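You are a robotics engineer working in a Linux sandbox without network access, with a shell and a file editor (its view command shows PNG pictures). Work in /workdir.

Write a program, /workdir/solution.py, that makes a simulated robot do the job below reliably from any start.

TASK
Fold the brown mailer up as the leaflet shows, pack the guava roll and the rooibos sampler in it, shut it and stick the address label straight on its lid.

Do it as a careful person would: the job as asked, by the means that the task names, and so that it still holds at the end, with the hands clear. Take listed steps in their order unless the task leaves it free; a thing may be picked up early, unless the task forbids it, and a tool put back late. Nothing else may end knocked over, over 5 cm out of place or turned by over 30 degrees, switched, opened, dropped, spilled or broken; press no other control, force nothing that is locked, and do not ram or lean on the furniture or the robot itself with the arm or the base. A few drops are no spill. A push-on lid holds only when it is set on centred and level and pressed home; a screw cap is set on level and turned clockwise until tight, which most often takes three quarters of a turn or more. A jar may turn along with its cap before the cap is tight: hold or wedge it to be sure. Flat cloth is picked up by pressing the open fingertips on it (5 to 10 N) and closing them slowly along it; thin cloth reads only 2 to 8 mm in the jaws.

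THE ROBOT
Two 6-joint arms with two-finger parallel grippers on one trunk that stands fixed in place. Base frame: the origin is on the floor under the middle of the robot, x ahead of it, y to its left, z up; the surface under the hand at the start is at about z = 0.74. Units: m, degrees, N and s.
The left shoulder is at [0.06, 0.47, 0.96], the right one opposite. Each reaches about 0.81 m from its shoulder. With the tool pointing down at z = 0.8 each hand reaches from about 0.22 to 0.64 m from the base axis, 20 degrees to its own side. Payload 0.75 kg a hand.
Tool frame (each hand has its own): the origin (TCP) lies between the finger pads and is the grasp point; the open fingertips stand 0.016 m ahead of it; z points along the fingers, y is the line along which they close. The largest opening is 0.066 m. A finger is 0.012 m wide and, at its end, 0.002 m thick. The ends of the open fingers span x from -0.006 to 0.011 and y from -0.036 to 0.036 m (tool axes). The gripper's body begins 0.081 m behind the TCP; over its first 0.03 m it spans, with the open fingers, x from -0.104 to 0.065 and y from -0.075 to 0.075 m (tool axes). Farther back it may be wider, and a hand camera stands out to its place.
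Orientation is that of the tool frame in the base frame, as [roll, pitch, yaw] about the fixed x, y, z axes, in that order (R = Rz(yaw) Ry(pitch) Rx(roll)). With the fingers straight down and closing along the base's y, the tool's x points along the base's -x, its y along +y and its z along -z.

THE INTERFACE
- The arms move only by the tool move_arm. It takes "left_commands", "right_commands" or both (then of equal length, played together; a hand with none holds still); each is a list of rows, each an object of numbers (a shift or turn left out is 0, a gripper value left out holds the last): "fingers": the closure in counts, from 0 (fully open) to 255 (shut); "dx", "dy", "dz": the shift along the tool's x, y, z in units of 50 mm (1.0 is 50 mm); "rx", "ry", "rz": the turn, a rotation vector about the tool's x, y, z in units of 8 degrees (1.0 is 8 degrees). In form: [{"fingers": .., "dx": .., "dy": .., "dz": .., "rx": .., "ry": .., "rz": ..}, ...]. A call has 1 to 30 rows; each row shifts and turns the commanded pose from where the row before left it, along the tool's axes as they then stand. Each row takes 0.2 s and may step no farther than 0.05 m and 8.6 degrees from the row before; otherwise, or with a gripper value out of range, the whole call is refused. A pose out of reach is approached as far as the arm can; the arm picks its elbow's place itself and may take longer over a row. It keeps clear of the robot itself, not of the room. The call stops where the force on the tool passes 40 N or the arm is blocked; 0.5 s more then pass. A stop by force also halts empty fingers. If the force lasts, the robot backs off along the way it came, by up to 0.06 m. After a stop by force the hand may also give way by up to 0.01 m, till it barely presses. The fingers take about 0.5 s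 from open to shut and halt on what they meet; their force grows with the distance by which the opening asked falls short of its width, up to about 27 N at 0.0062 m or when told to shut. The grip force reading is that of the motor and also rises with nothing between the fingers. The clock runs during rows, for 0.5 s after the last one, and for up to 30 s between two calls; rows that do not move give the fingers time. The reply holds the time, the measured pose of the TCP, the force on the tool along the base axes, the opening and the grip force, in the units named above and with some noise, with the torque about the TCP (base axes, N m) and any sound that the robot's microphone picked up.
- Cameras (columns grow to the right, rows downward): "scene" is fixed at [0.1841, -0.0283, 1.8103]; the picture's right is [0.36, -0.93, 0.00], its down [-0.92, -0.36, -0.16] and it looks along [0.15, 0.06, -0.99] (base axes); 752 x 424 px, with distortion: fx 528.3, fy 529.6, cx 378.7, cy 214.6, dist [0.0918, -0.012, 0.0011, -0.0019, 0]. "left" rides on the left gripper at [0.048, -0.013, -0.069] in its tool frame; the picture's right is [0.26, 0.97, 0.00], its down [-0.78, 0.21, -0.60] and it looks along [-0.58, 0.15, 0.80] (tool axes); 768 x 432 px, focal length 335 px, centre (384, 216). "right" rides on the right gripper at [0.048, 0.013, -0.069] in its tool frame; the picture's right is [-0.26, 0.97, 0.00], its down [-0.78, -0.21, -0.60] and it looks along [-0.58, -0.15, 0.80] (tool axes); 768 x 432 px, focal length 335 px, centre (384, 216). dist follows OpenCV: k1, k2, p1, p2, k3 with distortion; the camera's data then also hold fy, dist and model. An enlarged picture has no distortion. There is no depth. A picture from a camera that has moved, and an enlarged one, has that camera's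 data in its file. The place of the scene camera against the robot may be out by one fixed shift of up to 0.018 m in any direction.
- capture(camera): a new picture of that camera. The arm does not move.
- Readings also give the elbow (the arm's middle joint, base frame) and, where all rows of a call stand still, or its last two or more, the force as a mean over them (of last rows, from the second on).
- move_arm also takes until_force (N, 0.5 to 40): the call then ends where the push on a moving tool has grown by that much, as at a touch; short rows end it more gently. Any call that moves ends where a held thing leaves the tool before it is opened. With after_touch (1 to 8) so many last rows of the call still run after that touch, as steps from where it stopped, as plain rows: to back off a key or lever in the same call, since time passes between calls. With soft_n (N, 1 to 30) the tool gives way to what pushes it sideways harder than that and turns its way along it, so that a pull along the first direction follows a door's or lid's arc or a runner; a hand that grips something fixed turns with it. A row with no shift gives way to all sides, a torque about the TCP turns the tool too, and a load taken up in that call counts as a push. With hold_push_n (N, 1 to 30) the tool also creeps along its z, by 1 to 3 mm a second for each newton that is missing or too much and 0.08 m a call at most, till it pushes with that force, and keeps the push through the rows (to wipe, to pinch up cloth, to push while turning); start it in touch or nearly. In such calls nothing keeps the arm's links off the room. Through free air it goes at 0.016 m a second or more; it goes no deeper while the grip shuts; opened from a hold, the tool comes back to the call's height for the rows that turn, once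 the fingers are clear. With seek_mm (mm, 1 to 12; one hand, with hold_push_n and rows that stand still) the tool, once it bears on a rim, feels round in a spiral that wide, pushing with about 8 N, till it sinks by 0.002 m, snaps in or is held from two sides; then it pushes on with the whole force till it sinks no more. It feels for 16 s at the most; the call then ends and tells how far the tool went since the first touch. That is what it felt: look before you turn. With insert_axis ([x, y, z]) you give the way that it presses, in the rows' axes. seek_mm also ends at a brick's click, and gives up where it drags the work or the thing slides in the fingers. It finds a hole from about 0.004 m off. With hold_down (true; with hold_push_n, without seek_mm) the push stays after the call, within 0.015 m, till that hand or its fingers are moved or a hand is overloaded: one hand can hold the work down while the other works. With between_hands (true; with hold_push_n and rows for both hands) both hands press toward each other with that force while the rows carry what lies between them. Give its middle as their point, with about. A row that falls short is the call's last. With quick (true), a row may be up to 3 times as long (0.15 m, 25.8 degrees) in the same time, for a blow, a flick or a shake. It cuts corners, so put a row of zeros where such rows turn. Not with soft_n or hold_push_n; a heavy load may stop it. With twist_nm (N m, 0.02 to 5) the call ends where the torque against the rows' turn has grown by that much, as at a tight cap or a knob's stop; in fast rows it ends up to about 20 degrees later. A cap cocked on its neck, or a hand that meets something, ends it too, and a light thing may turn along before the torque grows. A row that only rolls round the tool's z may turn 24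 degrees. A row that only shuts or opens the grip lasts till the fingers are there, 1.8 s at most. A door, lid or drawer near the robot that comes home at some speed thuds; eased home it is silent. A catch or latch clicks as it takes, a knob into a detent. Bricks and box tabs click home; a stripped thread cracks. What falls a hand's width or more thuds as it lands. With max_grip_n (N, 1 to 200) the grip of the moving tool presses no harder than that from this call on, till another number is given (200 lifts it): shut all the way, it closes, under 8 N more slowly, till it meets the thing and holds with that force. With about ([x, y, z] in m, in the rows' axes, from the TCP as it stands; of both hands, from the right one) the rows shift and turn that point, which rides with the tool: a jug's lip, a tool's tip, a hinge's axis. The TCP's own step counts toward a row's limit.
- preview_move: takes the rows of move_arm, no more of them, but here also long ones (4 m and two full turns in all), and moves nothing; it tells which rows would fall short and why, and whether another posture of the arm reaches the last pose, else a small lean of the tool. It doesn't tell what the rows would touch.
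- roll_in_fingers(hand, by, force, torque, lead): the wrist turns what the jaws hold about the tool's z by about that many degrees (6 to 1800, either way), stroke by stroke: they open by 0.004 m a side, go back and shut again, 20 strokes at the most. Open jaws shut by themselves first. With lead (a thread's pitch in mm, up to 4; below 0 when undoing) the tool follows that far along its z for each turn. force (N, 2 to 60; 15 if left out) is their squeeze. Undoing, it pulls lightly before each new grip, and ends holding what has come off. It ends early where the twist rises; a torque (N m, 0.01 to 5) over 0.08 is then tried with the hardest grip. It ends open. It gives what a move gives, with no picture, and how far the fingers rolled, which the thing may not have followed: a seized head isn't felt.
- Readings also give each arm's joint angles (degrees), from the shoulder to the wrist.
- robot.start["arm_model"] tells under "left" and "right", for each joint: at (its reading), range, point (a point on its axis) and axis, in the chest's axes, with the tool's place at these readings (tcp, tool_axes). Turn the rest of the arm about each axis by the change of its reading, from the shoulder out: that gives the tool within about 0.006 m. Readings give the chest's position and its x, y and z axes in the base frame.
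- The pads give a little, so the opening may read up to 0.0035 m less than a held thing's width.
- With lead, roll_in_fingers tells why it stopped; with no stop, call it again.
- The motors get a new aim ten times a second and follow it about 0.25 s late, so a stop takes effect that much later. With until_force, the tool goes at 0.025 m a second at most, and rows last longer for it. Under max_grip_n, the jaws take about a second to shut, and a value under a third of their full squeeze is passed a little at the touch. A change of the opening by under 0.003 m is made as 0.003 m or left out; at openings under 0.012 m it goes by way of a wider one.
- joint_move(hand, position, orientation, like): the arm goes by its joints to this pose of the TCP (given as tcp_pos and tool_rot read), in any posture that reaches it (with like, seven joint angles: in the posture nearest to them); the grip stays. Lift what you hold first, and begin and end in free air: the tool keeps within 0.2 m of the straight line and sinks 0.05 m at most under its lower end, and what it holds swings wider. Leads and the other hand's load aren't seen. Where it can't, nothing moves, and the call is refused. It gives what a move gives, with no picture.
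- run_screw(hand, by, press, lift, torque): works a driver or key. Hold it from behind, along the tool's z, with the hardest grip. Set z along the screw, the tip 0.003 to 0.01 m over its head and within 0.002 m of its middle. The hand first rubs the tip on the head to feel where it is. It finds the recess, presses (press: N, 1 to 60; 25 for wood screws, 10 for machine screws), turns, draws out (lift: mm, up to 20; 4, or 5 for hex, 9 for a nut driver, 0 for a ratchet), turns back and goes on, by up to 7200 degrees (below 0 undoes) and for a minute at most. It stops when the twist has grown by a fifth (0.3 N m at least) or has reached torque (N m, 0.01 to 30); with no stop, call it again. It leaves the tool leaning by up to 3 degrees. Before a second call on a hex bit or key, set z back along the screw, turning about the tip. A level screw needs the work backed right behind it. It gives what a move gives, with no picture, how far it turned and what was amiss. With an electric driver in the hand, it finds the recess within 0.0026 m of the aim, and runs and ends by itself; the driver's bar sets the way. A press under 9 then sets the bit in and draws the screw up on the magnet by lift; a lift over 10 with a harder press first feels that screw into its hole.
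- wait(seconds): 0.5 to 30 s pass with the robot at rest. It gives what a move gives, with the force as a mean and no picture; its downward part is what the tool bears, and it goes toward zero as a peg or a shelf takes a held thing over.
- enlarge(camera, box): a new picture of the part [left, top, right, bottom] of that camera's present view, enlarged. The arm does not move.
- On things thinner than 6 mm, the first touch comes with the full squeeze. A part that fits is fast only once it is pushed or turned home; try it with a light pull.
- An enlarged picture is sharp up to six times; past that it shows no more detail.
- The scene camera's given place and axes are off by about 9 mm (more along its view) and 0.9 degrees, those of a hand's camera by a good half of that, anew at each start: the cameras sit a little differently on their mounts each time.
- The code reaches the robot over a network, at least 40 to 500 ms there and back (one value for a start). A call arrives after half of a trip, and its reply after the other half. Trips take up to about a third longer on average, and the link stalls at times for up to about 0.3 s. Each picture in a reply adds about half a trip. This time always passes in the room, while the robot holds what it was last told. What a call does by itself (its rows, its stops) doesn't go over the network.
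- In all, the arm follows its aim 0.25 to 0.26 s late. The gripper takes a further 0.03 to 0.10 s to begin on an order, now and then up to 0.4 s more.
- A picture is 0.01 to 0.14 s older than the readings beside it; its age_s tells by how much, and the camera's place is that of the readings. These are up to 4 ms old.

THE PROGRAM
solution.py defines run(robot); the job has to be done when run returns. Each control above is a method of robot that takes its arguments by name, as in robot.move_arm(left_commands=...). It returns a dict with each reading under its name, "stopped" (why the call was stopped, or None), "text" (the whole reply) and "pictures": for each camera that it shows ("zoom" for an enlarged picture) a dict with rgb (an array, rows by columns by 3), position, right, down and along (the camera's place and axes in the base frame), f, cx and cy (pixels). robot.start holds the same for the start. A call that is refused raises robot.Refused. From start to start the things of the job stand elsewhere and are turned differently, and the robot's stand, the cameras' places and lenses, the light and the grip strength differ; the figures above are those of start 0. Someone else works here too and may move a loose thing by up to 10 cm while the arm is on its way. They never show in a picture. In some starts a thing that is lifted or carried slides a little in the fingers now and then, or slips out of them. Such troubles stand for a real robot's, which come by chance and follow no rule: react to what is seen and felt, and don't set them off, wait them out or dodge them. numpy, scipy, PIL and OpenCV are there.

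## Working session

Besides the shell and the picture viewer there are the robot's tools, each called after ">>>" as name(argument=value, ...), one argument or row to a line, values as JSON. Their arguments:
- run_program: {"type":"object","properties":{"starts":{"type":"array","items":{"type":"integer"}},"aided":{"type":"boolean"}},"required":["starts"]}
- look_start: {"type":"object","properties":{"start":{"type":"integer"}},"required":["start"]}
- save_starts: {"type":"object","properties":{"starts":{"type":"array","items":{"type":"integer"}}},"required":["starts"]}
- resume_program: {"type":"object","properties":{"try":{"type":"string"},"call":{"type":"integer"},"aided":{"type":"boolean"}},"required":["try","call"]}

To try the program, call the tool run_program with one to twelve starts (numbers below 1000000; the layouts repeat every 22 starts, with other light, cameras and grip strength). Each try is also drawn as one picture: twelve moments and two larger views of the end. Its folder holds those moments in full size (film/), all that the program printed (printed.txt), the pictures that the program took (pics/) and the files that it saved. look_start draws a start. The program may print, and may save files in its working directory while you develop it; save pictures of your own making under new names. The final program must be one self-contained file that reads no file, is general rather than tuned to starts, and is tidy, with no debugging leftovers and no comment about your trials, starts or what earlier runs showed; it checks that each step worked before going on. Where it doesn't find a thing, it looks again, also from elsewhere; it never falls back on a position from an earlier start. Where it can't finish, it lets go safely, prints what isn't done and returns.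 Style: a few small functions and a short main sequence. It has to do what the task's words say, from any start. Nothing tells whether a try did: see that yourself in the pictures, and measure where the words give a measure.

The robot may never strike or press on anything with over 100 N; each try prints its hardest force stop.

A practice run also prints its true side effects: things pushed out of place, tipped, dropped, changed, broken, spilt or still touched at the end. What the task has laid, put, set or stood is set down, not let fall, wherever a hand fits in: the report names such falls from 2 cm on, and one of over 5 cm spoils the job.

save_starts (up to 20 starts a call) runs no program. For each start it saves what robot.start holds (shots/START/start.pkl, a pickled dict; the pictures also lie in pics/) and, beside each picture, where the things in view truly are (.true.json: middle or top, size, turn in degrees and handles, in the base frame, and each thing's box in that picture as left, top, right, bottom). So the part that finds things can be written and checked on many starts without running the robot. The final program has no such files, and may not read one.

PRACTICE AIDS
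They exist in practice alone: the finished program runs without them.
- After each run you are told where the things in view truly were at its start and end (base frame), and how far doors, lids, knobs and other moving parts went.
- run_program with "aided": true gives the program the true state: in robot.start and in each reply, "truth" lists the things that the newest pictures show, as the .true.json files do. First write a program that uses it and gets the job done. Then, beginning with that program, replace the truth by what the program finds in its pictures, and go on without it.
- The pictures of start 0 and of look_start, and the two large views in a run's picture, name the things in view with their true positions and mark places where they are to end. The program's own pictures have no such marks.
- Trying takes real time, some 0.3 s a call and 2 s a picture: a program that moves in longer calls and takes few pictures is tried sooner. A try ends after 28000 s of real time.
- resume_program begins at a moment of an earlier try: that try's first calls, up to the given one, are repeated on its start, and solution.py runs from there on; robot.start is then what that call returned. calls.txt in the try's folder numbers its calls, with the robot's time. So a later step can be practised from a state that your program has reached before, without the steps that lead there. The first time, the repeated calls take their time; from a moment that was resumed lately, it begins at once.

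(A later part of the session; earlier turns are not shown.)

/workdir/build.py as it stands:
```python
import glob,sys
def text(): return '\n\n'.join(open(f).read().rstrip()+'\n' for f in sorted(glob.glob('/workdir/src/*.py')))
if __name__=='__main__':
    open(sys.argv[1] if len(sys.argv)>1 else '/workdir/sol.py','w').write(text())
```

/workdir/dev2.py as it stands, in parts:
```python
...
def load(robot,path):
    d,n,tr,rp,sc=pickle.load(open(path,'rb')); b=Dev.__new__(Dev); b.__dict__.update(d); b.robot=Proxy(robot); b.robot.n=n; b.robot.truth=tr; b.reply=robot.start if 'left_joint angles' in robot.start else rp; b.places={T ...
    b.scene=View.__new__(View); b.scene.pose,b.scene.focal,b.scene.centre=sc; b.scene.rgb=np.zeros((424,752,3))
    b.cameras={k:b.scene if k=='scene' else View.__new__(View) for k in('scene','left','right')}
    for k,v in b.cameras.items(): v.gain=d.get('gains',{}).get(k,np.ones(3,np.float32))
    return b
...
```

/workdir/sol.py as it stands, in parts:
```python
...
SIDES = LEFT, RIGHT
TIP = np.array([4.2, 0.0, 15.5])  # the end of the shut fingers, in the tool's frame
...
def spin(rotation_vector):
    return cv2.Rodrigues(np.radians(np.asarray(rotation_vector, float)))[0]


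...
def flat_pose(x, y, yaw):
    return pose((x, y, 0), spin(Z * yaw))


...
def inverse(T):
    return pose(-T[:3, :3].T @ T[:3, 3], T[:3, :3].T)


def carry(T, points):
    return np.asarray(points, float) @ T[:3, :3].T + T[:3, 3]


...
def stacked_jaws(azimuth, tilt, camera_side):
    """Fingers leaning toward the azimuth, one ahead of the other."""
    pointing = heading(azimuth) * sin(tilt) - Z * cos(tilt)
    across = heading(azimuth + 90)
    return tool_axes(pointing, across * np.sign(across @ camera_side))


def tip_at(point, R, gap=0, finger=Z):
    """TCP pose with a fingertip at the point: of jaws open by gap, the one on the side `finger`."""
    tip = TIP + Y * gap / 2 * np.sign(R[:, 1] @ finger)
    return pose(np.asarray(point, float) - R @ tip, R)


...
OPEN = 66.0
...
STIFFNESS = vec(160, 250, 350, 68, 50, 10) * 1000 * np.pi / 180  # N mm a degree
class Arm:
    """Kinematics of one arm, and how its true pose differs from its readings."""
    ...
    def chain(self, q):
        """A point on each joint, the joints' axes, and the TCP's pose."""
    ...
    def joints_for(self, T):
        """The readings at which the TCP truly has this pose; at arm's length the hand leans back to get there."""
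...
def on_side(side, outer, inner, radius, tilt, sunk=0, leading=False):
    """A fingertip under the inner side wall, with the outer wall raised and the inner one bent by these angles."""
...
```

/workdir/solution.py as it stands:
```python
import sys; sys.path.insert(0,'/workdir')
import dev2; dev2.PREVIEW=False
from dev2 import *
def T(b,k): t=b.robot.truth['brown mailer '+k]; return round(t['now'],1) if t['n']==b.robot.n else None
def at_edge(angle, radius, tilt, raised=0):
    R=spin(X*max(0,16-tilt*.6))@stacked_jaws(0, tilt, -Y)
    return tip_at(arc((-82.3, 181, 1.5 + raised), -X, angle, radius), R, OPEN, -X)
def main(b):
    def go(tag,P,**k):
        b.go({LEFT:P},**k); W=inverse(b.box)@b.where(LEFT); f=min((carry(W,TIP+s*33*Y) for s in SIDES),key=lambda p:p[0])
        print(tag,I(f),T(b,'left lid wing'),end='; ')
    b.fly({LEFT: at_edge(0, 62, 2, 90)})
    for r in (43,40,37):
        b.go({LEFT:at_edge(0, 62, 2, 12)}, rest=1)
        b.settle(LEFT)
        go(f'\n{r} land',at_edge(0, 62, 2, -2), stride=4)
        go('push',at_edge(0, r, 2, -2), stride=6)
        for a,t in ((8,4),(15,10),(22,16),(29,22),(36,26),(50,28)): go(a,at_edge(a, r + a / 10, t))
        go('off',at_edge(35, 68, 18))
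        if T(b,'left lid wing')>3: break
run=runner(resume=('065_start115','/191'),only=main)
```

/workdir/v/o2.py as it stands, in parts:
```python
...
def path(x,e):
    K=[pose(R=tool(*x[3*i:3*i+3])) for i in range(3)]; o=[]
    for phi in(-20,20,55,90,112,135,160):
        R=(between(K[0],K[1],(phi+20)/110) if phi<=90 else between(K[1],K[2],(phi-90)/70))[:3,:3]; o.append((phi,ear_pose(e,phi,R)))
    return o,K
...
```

>>> resume_program(
  try="065_start115",
  call=191,
  aided=true,
)

```text
start 115: the program ran to its end; ended at 289 s after 31 calls; force stops 0; side effects: parcel lid is still touched; picture: runs/067_start115/film.png
truly, at the start (base frame, m): brown mailer middle [0.284, -0.131, 0.741], turned -119.0 degrees; guava roll middle [0.528, 0.207, 0.748], turned 27.0 degrees; brown mailer inside top [0.287, -0.133, 0.743], turned -119.0 degrees; rooibos sampler middle [0.323, 0.231, 0.749], turned -140.0 degrees; address label middle [0.296, -0.539, 0.815], turned -101.0 degrees; brown mailer left inner wall middle [0.374, 0.034, 0.741], turned to 0.0 degrees (shut 90.0, open 0.0); brown mailer left wall top middle [0.359, 0.005, 0.741], turned to 0.0 degrees (shut 90.0, open 0.0); brown mailer left front ear middle [0.265, 0.01, 0.741], turned to -0.0 degrees (shut 90.0, open 0.0); brown mailer left outer wall middle [0.343, -0.023, 0.741], turned to -0.0 degrees (shut 90.0, open 0.0); brown mailer right lid wing middle [0.385, -0.304, 0.741], turned to 0.0 degrees (shut 90.0, open 0.0); brown mailer lid middle [0.434, -0.213, 0.741], turned to -0.0 degrees (shut 90.0, open 0.0); brown mailer tuck flap middle [0.504, -0.252, 0.741], turned to -0.0 degrees (shut 90.0, open 0.0); brown mailer left back ear middle [0.413, -0.071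, 0.741], turned to 0.0 degrees (shut 90.0, open 0.0); brown mailer right back ear middle [0.303, -0.273, 0.741], turned to 0.0 degrees (shut 90.0, open 0.0); brown mailer back wall middle [0.36, -0.173, 0.741], turned to -0.0 degrees (shut 90.0, open 0.0); brown mailer front wall middle [0.209, -0.09, 0.741], turned to 0.0 degrees (shut 90.0, open 0.0)
truly, at the end (base frame, m): brown mailer middle [0.317, -0.06, 0.742], turned -94.0 degrees; guava roll middle [0.529, 0.242, 0.748], turned 23.0 degrees; brown mailer inside top [0.321, -0.061, 0.743], turned -94.0 degrees; rooibos sampler middle [0.323, 0.231, 0.749], turned -140.0 degrees; address label middle [0.296, -0.539, 0.815], turned -101.0 degrees; brown mailer lid middle [0.487, -0.073, 0.741], turned to 0.0 degrees (shut 90.0, open 0.0); brown mailer left lid wing middle [0.495, 0.029, 0.748], turned to 16.8 degrees (shut 90.0, open 0.0); brown mailer right lid wing middle [0.48, -0.177, 0.742], turned to 0.1 degrees (shut 90.0, open 0.0); brown mailer tuck flap middle [0.567, -0.079, 0.741], turned to 0.1 degrees (shut 90.0, open 0.0); brown mailer back wall middle [0.403, -0.067, 0.741], turned to -0.0 degrees (shut 90.0, open 0.0); brown mailer left back ear middle [0.41, 0.048, 0.742], turned to 0.1 degrees (shut 90.0, open 0.0); brown mailer right back ear middle [0.393, -0.181, 0.742], turned to 0.0 degrees (shut 90.0, open 0.0); brown mailer left outer wall middle [0.326, 0.062, 0.742], turned to 0.0 degrees (shut 90.0, open 0.0); brown mailer left wall top middle [0.329, 0.095, 0.742], turned to 0.1 degrees (shut 90.0, open 0.0); brown mailer right outer wall middle [0.308, -0.183, 0.742], turned to 0.0 degrees (shut 90.0, open 0.0); brown mailer left inner wall middle [0.331, 0.127, 0.742], turned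 to -0.0 degrees (shut 90.0, open 0.0)
truly, parts that move: brown mailer left inner wall turns from 90 (shut) to 0 (open) degrees: 0 at the start, 0 to 0 on the way, -0 at the end; brown mailer left wall top turns from 90 (shut) to 0 (open) degrees: 0 at the start, 0 to 0.1 on the way, 0.1 at the end; brown mailer left front ear turns from 90 (shut) to 0 (open) degrees: -0 at the start, -0 to -0 on the way, -0 at the end; brown mailer left outer wall turns from 90 (shut) to 0 (open) degrees: -0 at the start, -0 to -0 on the way, 0 at the end; brown mailer right lid wing turns from 90 (shut) to 0 (open) degrees: 0 at the start, 0 to 0.1 on the way, 0.1 at the end; brown mailer lid turns from 90 (shut) to 0 (open) degrees: -0 at the start, -0 to -0 on the way, 0 at the end; brown mailer tuck flap turns from 90 (shut) to 0 (open) degrees: -0 at the start, -0 to 0.1 on the way, 0.1 at the end; brown mailer left back ear turns from 90 (shut) to 0 (open) degrees: 0 at the start, 0 to 0.1 on the way, 0.1 at the end

43 land (-143,181,1) 0.0; push (-131,184,1) 0.0; 8 (-131,184,6) 5.4; 15 (-127,182,14) 0.5; 22 (-125,182,19) 0.4; 29 (-123,183,24) 0.4; 36 (-122,182,28) 0.4; 50 (-115,182,39) 0.4; off (-139,182,41) 0.4; 
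40 land (-142,182,1) 0.4; push (-130,183,1) 0.3; 8 (-130,184,3) 2.6; 15 (-130,184,9) 9.4; 22 (-130,184,10) 11.6; 29 (-129,184,14) 15.7; 36 (-120,180,25) 2.0; 50 (-113,181,35) 2.0; off (-138,181,39) 2.0; 
37 land (-140,183,3) 2.0; push (-130,186,1) 2.0; 8 (-130,186,5) 7.0; 15 (-129,187,11) 13.6; 22 (-130,187,11) 13.1; 29 (-128,186,13) 17.4; 36 (-126,186,20) 25.3; 50 (-117,186,30) 42.5; off (-138,181,40) 16.8;
```

```bash
cd /workdir && sed -i 's/for r in (43,40,37)/for r in (26,30,33)/; s/(36,26),(50,28))/(36,26),(50,28),(60,28))/; s/r + a \/ 10, t/r + (42-r)*max(0,a-22)\/38, t/' solution.py
```

```text
(no output)
```

>>> resume_program(
  try="065_start115",
  call=191,
  aided=true,
)

```text
start 115: the program ran to its end; ended at 281 s after 23 calls; force stops 0; side effects: parcel lid is still touched; picture: runs/068_start115/film.png
truly, at the start (base frame, m): brown mailer middle [0.284, -0.131, 0.741], turned -119.0 degrees; guava roll middle [0.528, 0.207, 0.748], turned 27.0 degrees; brown mailer inside top [0.287, -0.133, 0.743], turned -119.0 degrees; rooibos sampler middle [0.323, 0.231, 0.749], turned -140.0 degrees; address label middle [0.296, -0.539, 0.815], turned -101.0 degrees; brown mailer left inner wall middle [0.374, 0.034, 0.741], turned to 0.0 degrees (shut 90.0, open 0.0); brown mailer left wall top middle [0.359, 0.005, 0.741], turned to 0.0 degrees (shut 90.0, open 0.0); brown mailer left front ear middle [0.265, 0.01, 0.741], turned to -0.0 degrees (shut 90.0, open 0.0); brown mailer left outer wall middle [0.343, -0.023, 0.741], turned to -0.0 degrees (shut 90.0, open 0.0); brown mailer right lid wing middle [0.385, -0.304, 0.741], turned to 0.0 degrees (shut 90.0, open 0.0); brown mailer lid middle [0.434, -0.213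, 0.741], turned to -0.0 degrees (shut 90.0, open 0.0); brown mailer tuck flap middle [0.504, -0.252, 0.741], turned to -0.0 degrees (shut 90.0, open 0.0); brown mailer left back ear middle [0.413, -0.071, 0.741], turned to 0.0 degrees (shut 90.0, open 0.0); brown mailer right back ear middle [0.303, -0.273, 0.741], turned to 0.0 degrees (shut 90.0, open 0.0); brown mailer back wall middle [0.36, -0.173, 0.741], turned to -0.0 degrees (shut 90.0, open 0.0); brown mailer front wall middle [0.209, -0.09, 0.741], turned to 0.0 degrees (shut 90.0, open 0.0)
truly, at the end (base frame, m): brown mailer middle [0.322, -0.057, 0.742], turned -97.0 degrees; guava roll middle [0.529, 0.242, 0.748], turned 23.0 degrees; brown mailer inside top [0.326, -0.057, 0.743], turned -97.0 degrees; rooibos sampler middle [0.323, 0.231, 0.749], turned -140.0 degrees; address label middle [0.296, -0.539, 0.815], turned -101.0 degrees; brown mailer lid middle [0.491, -0.077, 0.741], turned to 0.0 degrees (shut 90.0, open 0.0); brown mailer left lid wing middle [0.504, 0.025, 0.749], turned to 21.3 degrees (shut 90.0, open 0.0); brown mailer right lid wing middle [0.48, -0.18, 0.742], turned to 0.1 degrees (shut 90.0, open 0.0); brown mailer tuck flap middle [0.571, -0.086, 0.741], turned to 0.1 degrees (shut 90.0, open 0.0); brown mailer back wall middle [0.408, -0.067, 0.742], turned to -0.0 degrees (shut 90.0, open 0.0); brown mailer left back ear middle [0.42, 0.048, 0.742], turned to 0.1 degrees (shut 90.0, open 0.0); brown mailer right back ear middle [0.393, -0.181, 0.742], turned to 0.0 degrees (shut 90.0, open 0.0); brown mailer left outer wall middle [0.337, 0.066, 0.742], turned to 0.0 degrees (shut 90.0, open 0.0); brown mailer left wall top middle [0.34, 0.098, 0.742], turned to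 0.1 degrees (shut 90.0, open 0.0); brown mailer left inner wall middle [0.344, 0.13, 0.742], turned to -0.0 degrees (shut 90.0, open 0.0); brown mailer right outer wall middle [0.308, -0.179, 0.742], turned to 0.0 degrees (shut 90.0, open 0.0)
truly, parts that move: brown mailer left inner wall turns from 90 (shut) to 0 (open) degrees: 0 at the start, 0 to 0 on the way, -0 at the end; brown mailer left wall top turns from 90 (shut) to 0 (open) degrees: 0 at the start, 0 to 0.1 on the way, 0.1 at the end; brown mailer left front ear turns from 90 (shut) to 0 (open) degrees: -0 at the start, -0 to -0 on the way, -0 at the end; brown mailer left outer wall turns from 90 (shut) to 0 (open) degrees: -0 at the start, -0 to -0 on the way, 0 at the end; brown mailer right lid wing turns from 90 (shut) to 0 (open) degrees: 0 at the start, 0 to 0.1 on the way, 0.1 at the end; brown mailer lid turns from 90 (shut) to 0 (open) degrees: -0 at the start, -0 to -0 on the way, 0 at the end; brown mailer tuck flap turns from 90 (shut) to 0 (open) degrees: -0 at the start, -0 to 0.1 on the way, 0.1 at the end; brown mailer left back ear turns from 90 (shut) to 0 (open) degrees: 0 at the start, 0 to 0.1 on the way, 0.1 at the end

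26 land (-143,181,1) 0.0; push (-128,192,1) 0.0; 8 (-128,192,1) 0.3; 15 (-128,193,4) 4.4; 22 (-128,193,4) 5.0; 29 (-126,193,14) 16.6; 36 (-125,191,17) 6.2; 50 (-109,183,30) 2.5; 60 (-106,181,36) 2.5; off (-138,183,42) 2.5; 
30 land (-143,183,2) 2.5; push (-127,187,1) 2.5; 8 (-126,188,2) 4.4; 15 (-126,188,5) 8.2; 22 (-125,188,10) 14.3; 29 (-123,189,14) 19.6; 36 (-122,189,18) 24.8; 50 (-116,186,28) 38.8; 60 (-110,185,35) 50.0; off (-137,181,40) 21.3;
```

```bash
cd /workdir && python build.py sol.py && cat > v/c1.py <<'E'
import sys; sys.path.insert(0,'/workdir')
from sol import *
np.set_printoptions(suppress=True,precision=1)
for side,box,T in [(-1,flat_pose(320,y,-90),tip_at((-132,181,0),spin(X*15)@stacked_jaws(0,2,-Y),OPEN,-X)) for y in(-60,0,70)]+[(s,flat_pose(410,y,-90),on_side(s,0,0,58,8)[0]) for s in SIDES for y in(-40,60)]:
    a=Arm(side); q=a.joints_for(box@T); p,ax,tcp=a.chain(q); F=box[:3,:3]@X*-side*10
    lead=np.cross(ax,tcp[:3,3]+15*tcp[:3,2]-p)@F/STIFFNESS
    print(side,box[1,3],q,carry(inverse(box)@a.chain(q+lead)[2],TIP)-carry(inverse(box)@tcp,TIP),lead)
E
python v/c1.py
```

```text
-1 -60.0 [ 47.4  61.6  47.9 -11.2  59.2  51.9] [22.3 -8.2  7. ] [ 1.6 -0.4 -0.4  1.  -1.9  0. ]
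-1 0.0 [ 43.   51.7  68.2 -11.7  48.3  49.7] [21.8 -5.4  6.7] [ 1.6 -0.3 -0.4  0.9 -1.9 -0. ]
-1 70.0 [ 37.   43.9  84.1 -11.6  39.3  45. ] [20.5 -2.6  5.9] [ 1.6 -0.3 -0.4  0.8 -1.7  0. ]
-1 -40.0 [  41.2   37.4   95.5    8.4   41.6 -140. ] [15.2 -0.9  5.5] [ 1.2 -0.3 -0.4  1.  -1.4  0. ]
-1 60.0 [  30.1   29.9  110.9   11.5   35.1 -154.3] [12.3  0.6  3.7] [ 1.2 -0.2 -0.4  1.  -0.9 -0. ]
1 -40.0 [  32.6   31.2  108.3   10.8   36.1 -151.1] [-12.9   0.5   4.1] [ 1.2 -0.3 -0.4  1.  -1.   0. ]
1 60.0 [  43.1   39.3   91.7    7.8   43.3 -137.6] [-15.7  -1.4   5.9] [ 1.2 -0.3 -0.5  1.  -1.5  0. ]
```

```bash
cd /workdir; for s in 110 112 122; do grep -E "square_up:92[135]|## [23]|stand_by:772 L.*R" runs/065_start$s/trace.txt | head -10 | cut -c1-125; done; cat dry2.py | head -70
```

```text
53 ## 2 lay the mailer square t=90 box (292,46,-63)
62 square_up:921 L(-119,85,4)e(-3,1,1)F(-13,-5,17)g0.0 R(115,16,5)e(-1,1,2)F(4,-11,12)g0.0 B(-1,3,1,-0) 
64 square_up:923 L(-20,132,4)e(-5,-1,1)F(-14,-6,14)g0.0 R(154,-25,5)e(-5,9,2)F(-6,14,10)g0.0 B(39,7,2,-20) 
66 square_up:925 L(-14,133,4)e(-3,-2,1)F(-16,-6,14)g0.0 R(158,-34,5)e(-6,9,2)F(-9,15,9)g0.0 B(41,7,1,-21) 
70 stand_by:772 L(-258,-20,158)e(-3,-0,-2)F(8,9,-2)g66.0 R(251,-17,159)e(-4,3,-1)F(-8,9,-4)g66.0 B(-8,-3,2,6) 
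88 square_up:921 L(-117,86,4)e(-1,2,1)F(-5,-5,11)g0.0 R(115,83,5)e(-1,-1,2)F(0,2,13)g0.0 B(-2,4,2,0) 
90 square_up:923 L(-105,98,4)e(-4,-2,1)F(-15,-13,19)g0.0 R(124,79,5)e(-6,2,2)F(-10,12,11)g0.0 B(2,6,2,-3) 
92 square_up:925 L(-99,102,4)e(-3,-0,1)F(-14,-11,16)g0.0 R(129,75,5)e(-7,1,2)F(-12,14,9)g0.0 B(4,7,2,-5) 
96 stand_by:772 L(-256,-20,157)e(-1,0,-3)F(8,10,-3)g66.0 R(255,-21,158)e(-0,-1,-2)F(-8,8,-2)g65.7 B(-2,2,2,1) 
97 ## 3 measure the mailer t=130 box (320,5,-89)
52 ## 2 lay the mailer square t=90 box (351,-8,-117)
61 square_up:921 L(-115,14,4)e(1,-1,1)F(-1,-3,10)g0.0 R(119,80,5)e(3,-4,2)F(12,-4,16)g0.0 B(-1,5,1,-0) 
63 square_up:923 L(-65,-36,4)e(-11,10,1)F(-4,12,13)g0.0 R(123,111,4)e(2,-10,1)F(10,-7,14)g0.0 B(34,-0,1,17) 
65 square_up:925 L(-52,-47,4)e(-9,9,1)F(-2,12,11)g0.0 R(121,119,4)e(1,-11,1)F(11,-11,17)g0.0 B(42,1,1,22) 
69 stand_by:772 L(-254,-20,160)e(1,0,-0)F(9,8,-2)g66.0 R(256,-22,160)e(1,-2,0)F(-6,8,-1)g65.6 B(-10,12,2,-6) 
87 square_up:921 L(-116,82,4)e(0,-2,1)F(2,3,12)g0.0 R(114,85,4)e(-2,1,1)F(6,-7,12)g0.0 B(1,4,2,-1) 
89 square_up:923 L(-116,76,4)e(-4,10,1)F(7,18,7)g0.0 R(114,85,4)e(-6,-3,1)F(3,-8,12)g0.0 B(3,1,2,0) 
91 square_up:925 L(-113,69,4)e(-6,12,1)F(5,17,9)g0.0 R(115,86,4)e(-10,-4,1)F(-9,2,12)g0.0 B(7,-1,2,2) 
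95 stand_by:772 L(-257,-21,161)e(-2,-1,1)F(10,8,-2)g66.0 R(254,-19,159)e(-1,1,-1)F(-5,9,-2)g66.0 B(-4,6,2,-3) 
96 ## 3 measure the mailer t=131 box (322,-50,-92)
76 ## 2 lay the mailer square t=119 box (315,-139,-121)
85 square_up:921 L(-117,15,5)e(-1,0,2)F(-8,-19,12)g0.0 R(115,84,4)e(-1,-0,1)F(3,0,11)g0.0 B(-0,4,1,-0) 
87 square_up:923 L(-174,-77,4)e(3,6,1)F(6,14,10)g0.0 R(-9,98,4)e(4,3,1)F(16,-2,14)g0.0 B(-59,-22,1,25) 
89 square_up:925 L(-177,-82,4)e(4,7,1)F(8,16,9)g0.0 R(-15,96,4)e(3,3,1)F(13,-3,13)g0.0 B(-62,-25,1,26) 
93 stand_by:772 L(-256,-20,158)e(-1,0,-2)F(9,6,-3)g65.8 R(254,-19,161)e(-1,1,1)F(-6,8,-2)g65.8 B(12,5,2,-5) 
111 square_up:921 L(-116,84,5)e(0,-0,2)F(-9,-11,13)g0.0 R(115,84,4)e(-1,-0,1)F(5,-7,9)g0.0 B(2,4,2,0) 
113 square_up:923 L(-128,74,5)e(6,4,2)F(13,13,10)g0.0 R(102,93,4)e(4,1,1)F(13,-9,14)g0.0 B(-3,4,2,4) 
115 square_up:925 L(-132,69,5)e(6,2,2)F(13,14,8)g0.0 R(98,94,5)e(4,2,2)F(9,-6,13)g0.0 B(-6,3,2,5) 
119 stand_by:772 L(-256,-19,158)e(-1,1,-2)F(9,8,-3)g65.8 R(254,-20,160)e(-1,0,0)F(-6,8,-2)g65.8 B(4,5,2,0) 
120 ## 3 measure the mailer t=159 box (321,-62,-90)
"""dry run of the integrated program on a perfect robot; clearances by source line, worst over layouts"""
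import sys,pickle,os,traceback
sys.path[:0]=['/workdir','/workdir/v']
import build; open('/workdir/sol.py','w').write(build.text())
import sol; from sol import *
import check; from lay import layout
from scipy.spatial import cKDTree
SRC=open('/workdir/sol.py').read().split('\n'); REP={}
def site():
    fs=[f for f in traceback.extract_stack() if f.filename.endswith('sol.py') and f.name not in('go','fly','move','swing','attempt','lift','<lambda>')]
    return '>'.join(f'{f.name}:{f.lineno}' for f in fs[-2:]),any(f.name=='swing' for f in traceback.extract_stack())
def note(at,what,val,L):
    r=REP.setdefault(at,{}).setdefault(what,{}); r[L]=min(val,r.get(L,1e9))
class Fake:
    class Refused(Exception): pass
    def __init__(s,L): s.start=pickle.load(open(f'/workdir/shots/{L}/start.pkl','rb'))
    def move_arm(s,**k): return s.start
    wait=move_arm
def sdist(P,T,h):
    Q=carry(inverse(T),P); Q[:,:2]=abs(Q[:,:2]); Q-=h; return (np.linalg.norm(np.maximum(Q,0),axis=1)+np.minimum(Q.max(1),0)).min()
class Dry(Bench):
    def __init__(s,L):
        super().__init__(Fake(L)); s.L=L; tr=layout(L); s.T={n:flat_pose(*np.array(t['centre'][:2])*1000,t['yaw']) for n,t in tr.items() if 'centre' in t and 'yaw' in t}; s.dragged=False; s.ys=[]; s.gone=set()
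    def where(s,k): return s.arms[k].goal if s.arms[k].goal is not None else Rig.where(s,k)
    def opening(s,k): return s.arms[k].gap
    def expect_grip(s,*a): pass
    def settle(s,*a): pass
    def read(s,k,w): return np.array([0,0,30.]) if w=='wrist_force' else Bench.read(s,k,w)
    def hand_view(s,k): pass
    def scene_view(s,*a): pass
    def calibrate(s,*a): pass
    def look(s,*names,**k):
        for n in names: s.angles.setdefault(n,43 if n[0]=='outer' else 0)
    def clear_place(s,*a): s.dragged=True; T=Bench.clear_place(s,*a); s.ys.append(int(T[1,3])); s.want=T; return T
    def spot_blank(s): return None,s.want if s.dragged else s.T['brown mailer']
    def spot(s,thing,*a): s.places[thing]=s.T[thing.name]; return True
    def swing(s,ends):
        try: Rig.swing(s,ends)
        except Trouble as e:
            for k,end in ends.items():
                T,g=end if isinstance(end,tuple) else (end,s.arms[k].gap); s.feasible(site()[0],k,T); s.arms[k].goal,s.arms[k].gap=T,g
            if 'swing' in str(e): note(site()[0],'FLIP',0,s.L)
    def feasible(s,at,k,T):
        a=s.arms[k]; n='LR'[k>0]
        try: q=a.joints_for(T)
        except Trouble: q=a.solve(T); note(at,n+'.FAIL',0,s.L)
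        l=np.linalg.norm(nudge_of(inverse(T)@a.true_pose(q))[3:]); m=np.minimum(q-JOINT_RANGE[0],JOINT_RANGE[1]-q); m[1:3]+=8
        if l>.1: note(at,n+'.lean',-l,s.L)
        if m.min()<8: note(at,f'{n}.q{m.argmin()}',m.min(),s.L)
        if q[4]<14: note(at,f'{n}.sing',q[4],s.L)
        return True
    def shove(s,side,point,way,lean):
        n=min(('guava roll','rooibos sampler','address label'),key=lambda n:np.linalg.norm(s.T[n][:2,3]-point[:2])); t=s.target; s.target=['feeder' if side>0 else n.split()[0]]
        Bench.shove(s,side,point,way,lean); s.T[n]=pose(way*(.7 if side>0 else 1))@s.T[n]; s.ys.append(f'{n[0]}{np.linalg.norm(way):.0f}'); s.target=t
    def move(s,ways,**kw):
        tr=s.track(ways,25,10); n=len(next(iter(tr.values()))); at,sw=site()
        for i in sorted({*range(n-1,0,-max(1,n//7))}):
            H={k:tr[k][i] if k in tr else (s.arms[k].goal,s.arms[k].gap) for k in s.arms}; C={}
            for k,(T,g) in H.items():
                ok=s.feasible(at,k,T) if k in tr else np.linalg.norm(T[:3,3]-T[:3,2]*199.7-s.arms[k].shoulder)<604
                C[k]={p:P[::3] for p,P in check.cloud(k,T,g,s.arms[k] if ok else None).items()}
            PP=panel_poses(s.angles); O={'feeder':(s.T['address label']@pose(42*Y),(60,59,75)),'label':(s.T['address label'],(30,41,76)),'guava':(s.T['guava roll'],(63,20,17)),'rooibos':(s.T['rooibos sampler'],(48,23,18))}
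            for k in tr:
                nm='LR'[k>0]
                for p,P in C[k].items():
                    fin=p in('f+','f-'); p='f' if fin else p
                    if not fin and P[:,2].min()<10: note(at,f'{nm}.{p}/table',P[:,2].min(),s.L)
                    d=sdist(P,pose((-10,0,0)),(200,900,93))
                    if d<15: note(at,f'{nm}.{p}/plate',d,s.L)
                    if P[:,0].max()>640: note(at,f'{nm}/far',660-P[:,0].max(),s.L)
```

```bash
cd /workdir && cat > v/c2.py <<'E'
import sys,pickle; sys.path.insert(0,'/workdir')
from sol import *
np.set_printoptions(suppress=True,precision=1)
for c in (58,60,62,64,68):
    d,n,tr,rp,sc=pickle.load(open(f'runs/065_start115/ck/{c}.pkl','rb')); a=d['arms'][-1]; q=np.array(rp['left_joint angles'])[[0,1,3,4,5,6]]
    p,ax,tcp=a.chain(q); J=np.c_[np.cross(ax,tcp[:3,3]-p),ax]; M=np.linalg.inv(J)[:3]*(STIFFNESS*[.18,1.15,.5,.2,.28,.2])
    print(c,q,rp['left_tcp_pos'],rp['left_wrist_force'],np.linalg.norm(M,axis=0))
print([(k,t['centre'],t.get('size')) for k,t in tr.items() if not k.startswith('brown')])
E
python v/c2.py; sed -n 70,140p dry2.py
```

```text
58 [25.7 39.8 70.3 22.1 62.1 10.9] [0.5281, 0.1714, 0.8641] [-14.2, 7.7, 0.6] [ 1.  19.1 20.5  0.2  0.9  0.1]
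60 [25.7 48.3 73.1 26.3 52.5  3.6] [0.5251, 0.1687, 0.7743] [3.1, -1.6, 4.3] [ 1.  18.6 19.6  0.3  0.8  0.1]
62 [21.1 47.1 79.9 30.5 49.9 -7.5] [0.5207, 0.2097, 0.7578] [22.3, -19.9, -9.6] [ 1.  17.6 17.9  0.4  0.8  0.1]
64 [22.2 46.6 78.3 27.2 55.7 -2.2] [0.5066, 0.2061, 0.7666] [5.6, -2.7, 1.5] [ 1.  17.8 18.3  0.3  0.8  0.1]
68 [21.5 41.9 79.7 26.7 60.1 -2.4] [0.5006, 0.2125, 0.803] [-7.4, 3.0, 3.2] [ 1.  17.6 17.9  0.2  0.8  0.1]
[('guava roll', [0.529, 0.242, 0.748], [0.125, 0.04, 0.017]), ('rooibos sampler', [0.323, 0.231, 0.749], [0.095, 0.046, 0.018]), ('address label', [0.296, -0.539, 0.815], [0.06, 0.082, 0.0]), ('label feeder', [0.338, -0.547, 0.777], [0.12, 0.118, 0.075]), ('blue plug', [0.317, 0.396, 0.746], [0.015, 0.013, 0.051]), ('red plug', [0.379, 0.549, 0.746], [0.012, 0.012, 0.048]), ('white plug', [0.381, 0.356, 0.746], [0.012, 0.012, 0.048]), ('dryer leaflet', [0.738, -0.004, 0.873], [0.42, 0.193, 0.265]), ('mailer leaflet', [0.682, -0.452, 0.873], [0.42, 0.193, 0.265])]
                    if P[:,0].max()>640: note(at,f'{nm}/far',660-P[:,0].max(),s.L)
                    if P[:,2].min()<95:
                        for o,(T,h) in O.items():
                            if o in s.gone or (fin and o in s.target): continue
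                            d=sdist(P,T,h)
                            if d<10: note(at,f'{nm}.{p}/{o}',d,s.L)
                    if sw or 'pick' in at or 'pack' in at or 'shove' in at:
                        for name in PANELS:
                            if abs(PP[name]-np.eye(4)).max()<.01 or np.linalg.norm(P.mean(0)-carry(s.box@PP[name],[*np.mean(PANELS[name][3],0),0]))>260: continue
                            d=check.panel_dist(P,name,s.box@PP[name]).min()
                            if d<14: note(at,f'{nm}.{p}/{check.nm(name)}',d,s.L)
            A,B=(np.vstack(list(C[k].values()))[::2] for k in SIDES); d=cKDTree(A).query(B,distance_upper_bound=30)[0].min()
            if d<20: note(at,'hands',d,s.L)
        try: Rig.move(s,ways,**kw)
        except Trouble as e:
            if 'swing' in str(e): note(at,'FLIP',0,s.L)
            for k in tr: s.arms[k].goal,s.arms[k].gap=tr[k][-1]
sol.balance=lambda v:0; sol.sight_camera=lambda *a,**k:(np.eye(4),)
def one(L):
    REP.clear(); b=Dry(L); lo,hi=map(int,os.environ.get('ST','0-99').split('-'))
    for i,(what,f,*a) in enumerate(STEPS):
        b.target=[o for o in('guava','rooibos','label') if o in what and 'find' not in what]; keep=set(REP)
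        if i>hi: break
        try: f(b,*a)
        except Trouble as e: note(what,str(e),0,L)
        b.gone|=set(b.target)
        if i<lo: REP.clear()
    return b.ys,dict(REP)
if __name__=='__main__':
    from multiprocessing import Pool
    Ls=[int(x) for x in sys.argv[1:]] or list(range(22)); R=Pool(2).map(one,Ls); ALL={}
    print(*[f'{L}:{r[0]}' for L,r in zip(Ls,R)] if os.environ.get('YS') else '')
    for _,r in R:
        for at in r:
            for w in r[at]: ALL.setdefault(at,{}).setdefault(w,{}).update(r[at][w])
    for at in sorted(ALL,key=lambda a:int(a.split(':')[1].split('>')[0]) if ':' in a else 0):
        print(at,*[f"{w}={min(v.values()):.0f}@{min(v,key=v.get)}"+(f'x{len(v)}' if len(v)>1 else '') for w,v in ALL[at].items()])
```

```bash
cd /workdir && ls runs/065_start115/ runs/065_start115/film; sed -n 60,70p runs/065_start115/calls.txt | cut -c1-200; python - <<'E'
import pickle,sys
sys.path.insert(0,'/workdir')
from sol import *
for c in (64,68): print(pickle.load(open(f'runs/065_start115/ck/{c}.pkl','rb'))[3]['text'][:700])
E
```

```text
runs/065_start115/:
calls.txt
ck
ck0.pkl
ck1.pkl
ck2.pkl
ck3.pkl
ck4.pkl
ck5.pkl
ck6.pkl
film
film.png
looks
pics
printed.txt
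sol.py
solution.py
trace.txt

runs/065_start115/film:
00_0s.png
01_34s.png
02_61s.png
03_104s.png
04_134s.png
05_169s.png
06_220s.png
07_277s.png
08_344s.png
09_505s.png
10_651s.png
11_789s.png
60 97.9 s move_arm
61 97.9 s preview_move
62 102.7 s move_arm
63 102.8 s preview_move
64 104.2 s move_arm
65 104.3 s preview_move
66 105.0 s move_arm
67 105.1 s preview_move
68 106.6 s move_arm
69 106.7 s preview_move
70 107.4 s move_arm
time: 104.2
left_tcp_pos: [0.5066, 0.2061, 0.7666]
left_tool_rot: [-157.8, -2.7, 170.8]
left_wrist_force: [5.6, -2.7, 1.5]
left_torque: [0.14, 0.19, -0.13]
left_opening: 0.0
left_gripper_force: 0.1
left_joint angles: [22.2, 46.6, 0.0, 78.3, 27.2, 55.7, -2.2]
left_elbow: [0.3, 0.3719, 1.1232]
right_tcp_pos: [0.2774, -0.2986, 0.9847]
right_tool_rot: [-178.2, 2.8, 170.9]
right_wrist_force: [-0.3, -0.2, -1.4]
right_torque: [0.2, -0.09, 0.02]
right_opening: 0.066
right_gripper_force: 0.1
right_joint angles: [40.6, -13.8, 0.0, 119.5, -3.4, 73.9, 50.6]
right_elbow: [0.0498, -0.4788, 1.2659]
left joints allow a turn about the tool's z of: [170.0, -170.0]
chest position: [0.0001, -0.0002, 0.96]
chest
time: 106.6
left_tcp_pos: [0.5006, 0.2125, 0.803]
left_tool_rot: [-157.2, -3.3, 169.4]
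left_wrist_force: [-7.4, 3.0, 3.2]
left_torque: [-0.07, 0.18, -0.02]
left_opening: 0.0
left_gripper_force: 0.0
left_joint angles: [21.5, 41.9, 0.0, 79.7, 26.7, 60.1, -2.4]
left_elbow: [0.288, 0.38, 1.144]
right_tcp_pos: [0.2775, -0.2986, 0.9847]
right_tool_rot: [-178.2, 2.8, 170.9]
right_wrist_force: [-0.2, -1.2, -0.1]
right_torque: [0.18, -0.13, 0.0]
right_opening: 0.066
right_gripper_force: 0.1
right_joint angles: [40.6, -13.8, 0.0, 119.5, -3.4, 73.9, 50.6]
right_elbow: [0.0498, -0.4788, 1.2659]
left joints allow a turn about the tool's z of: [170.0, -170.0]
chest position: [0.0001, -0.0002, 0.96]
chest 
```

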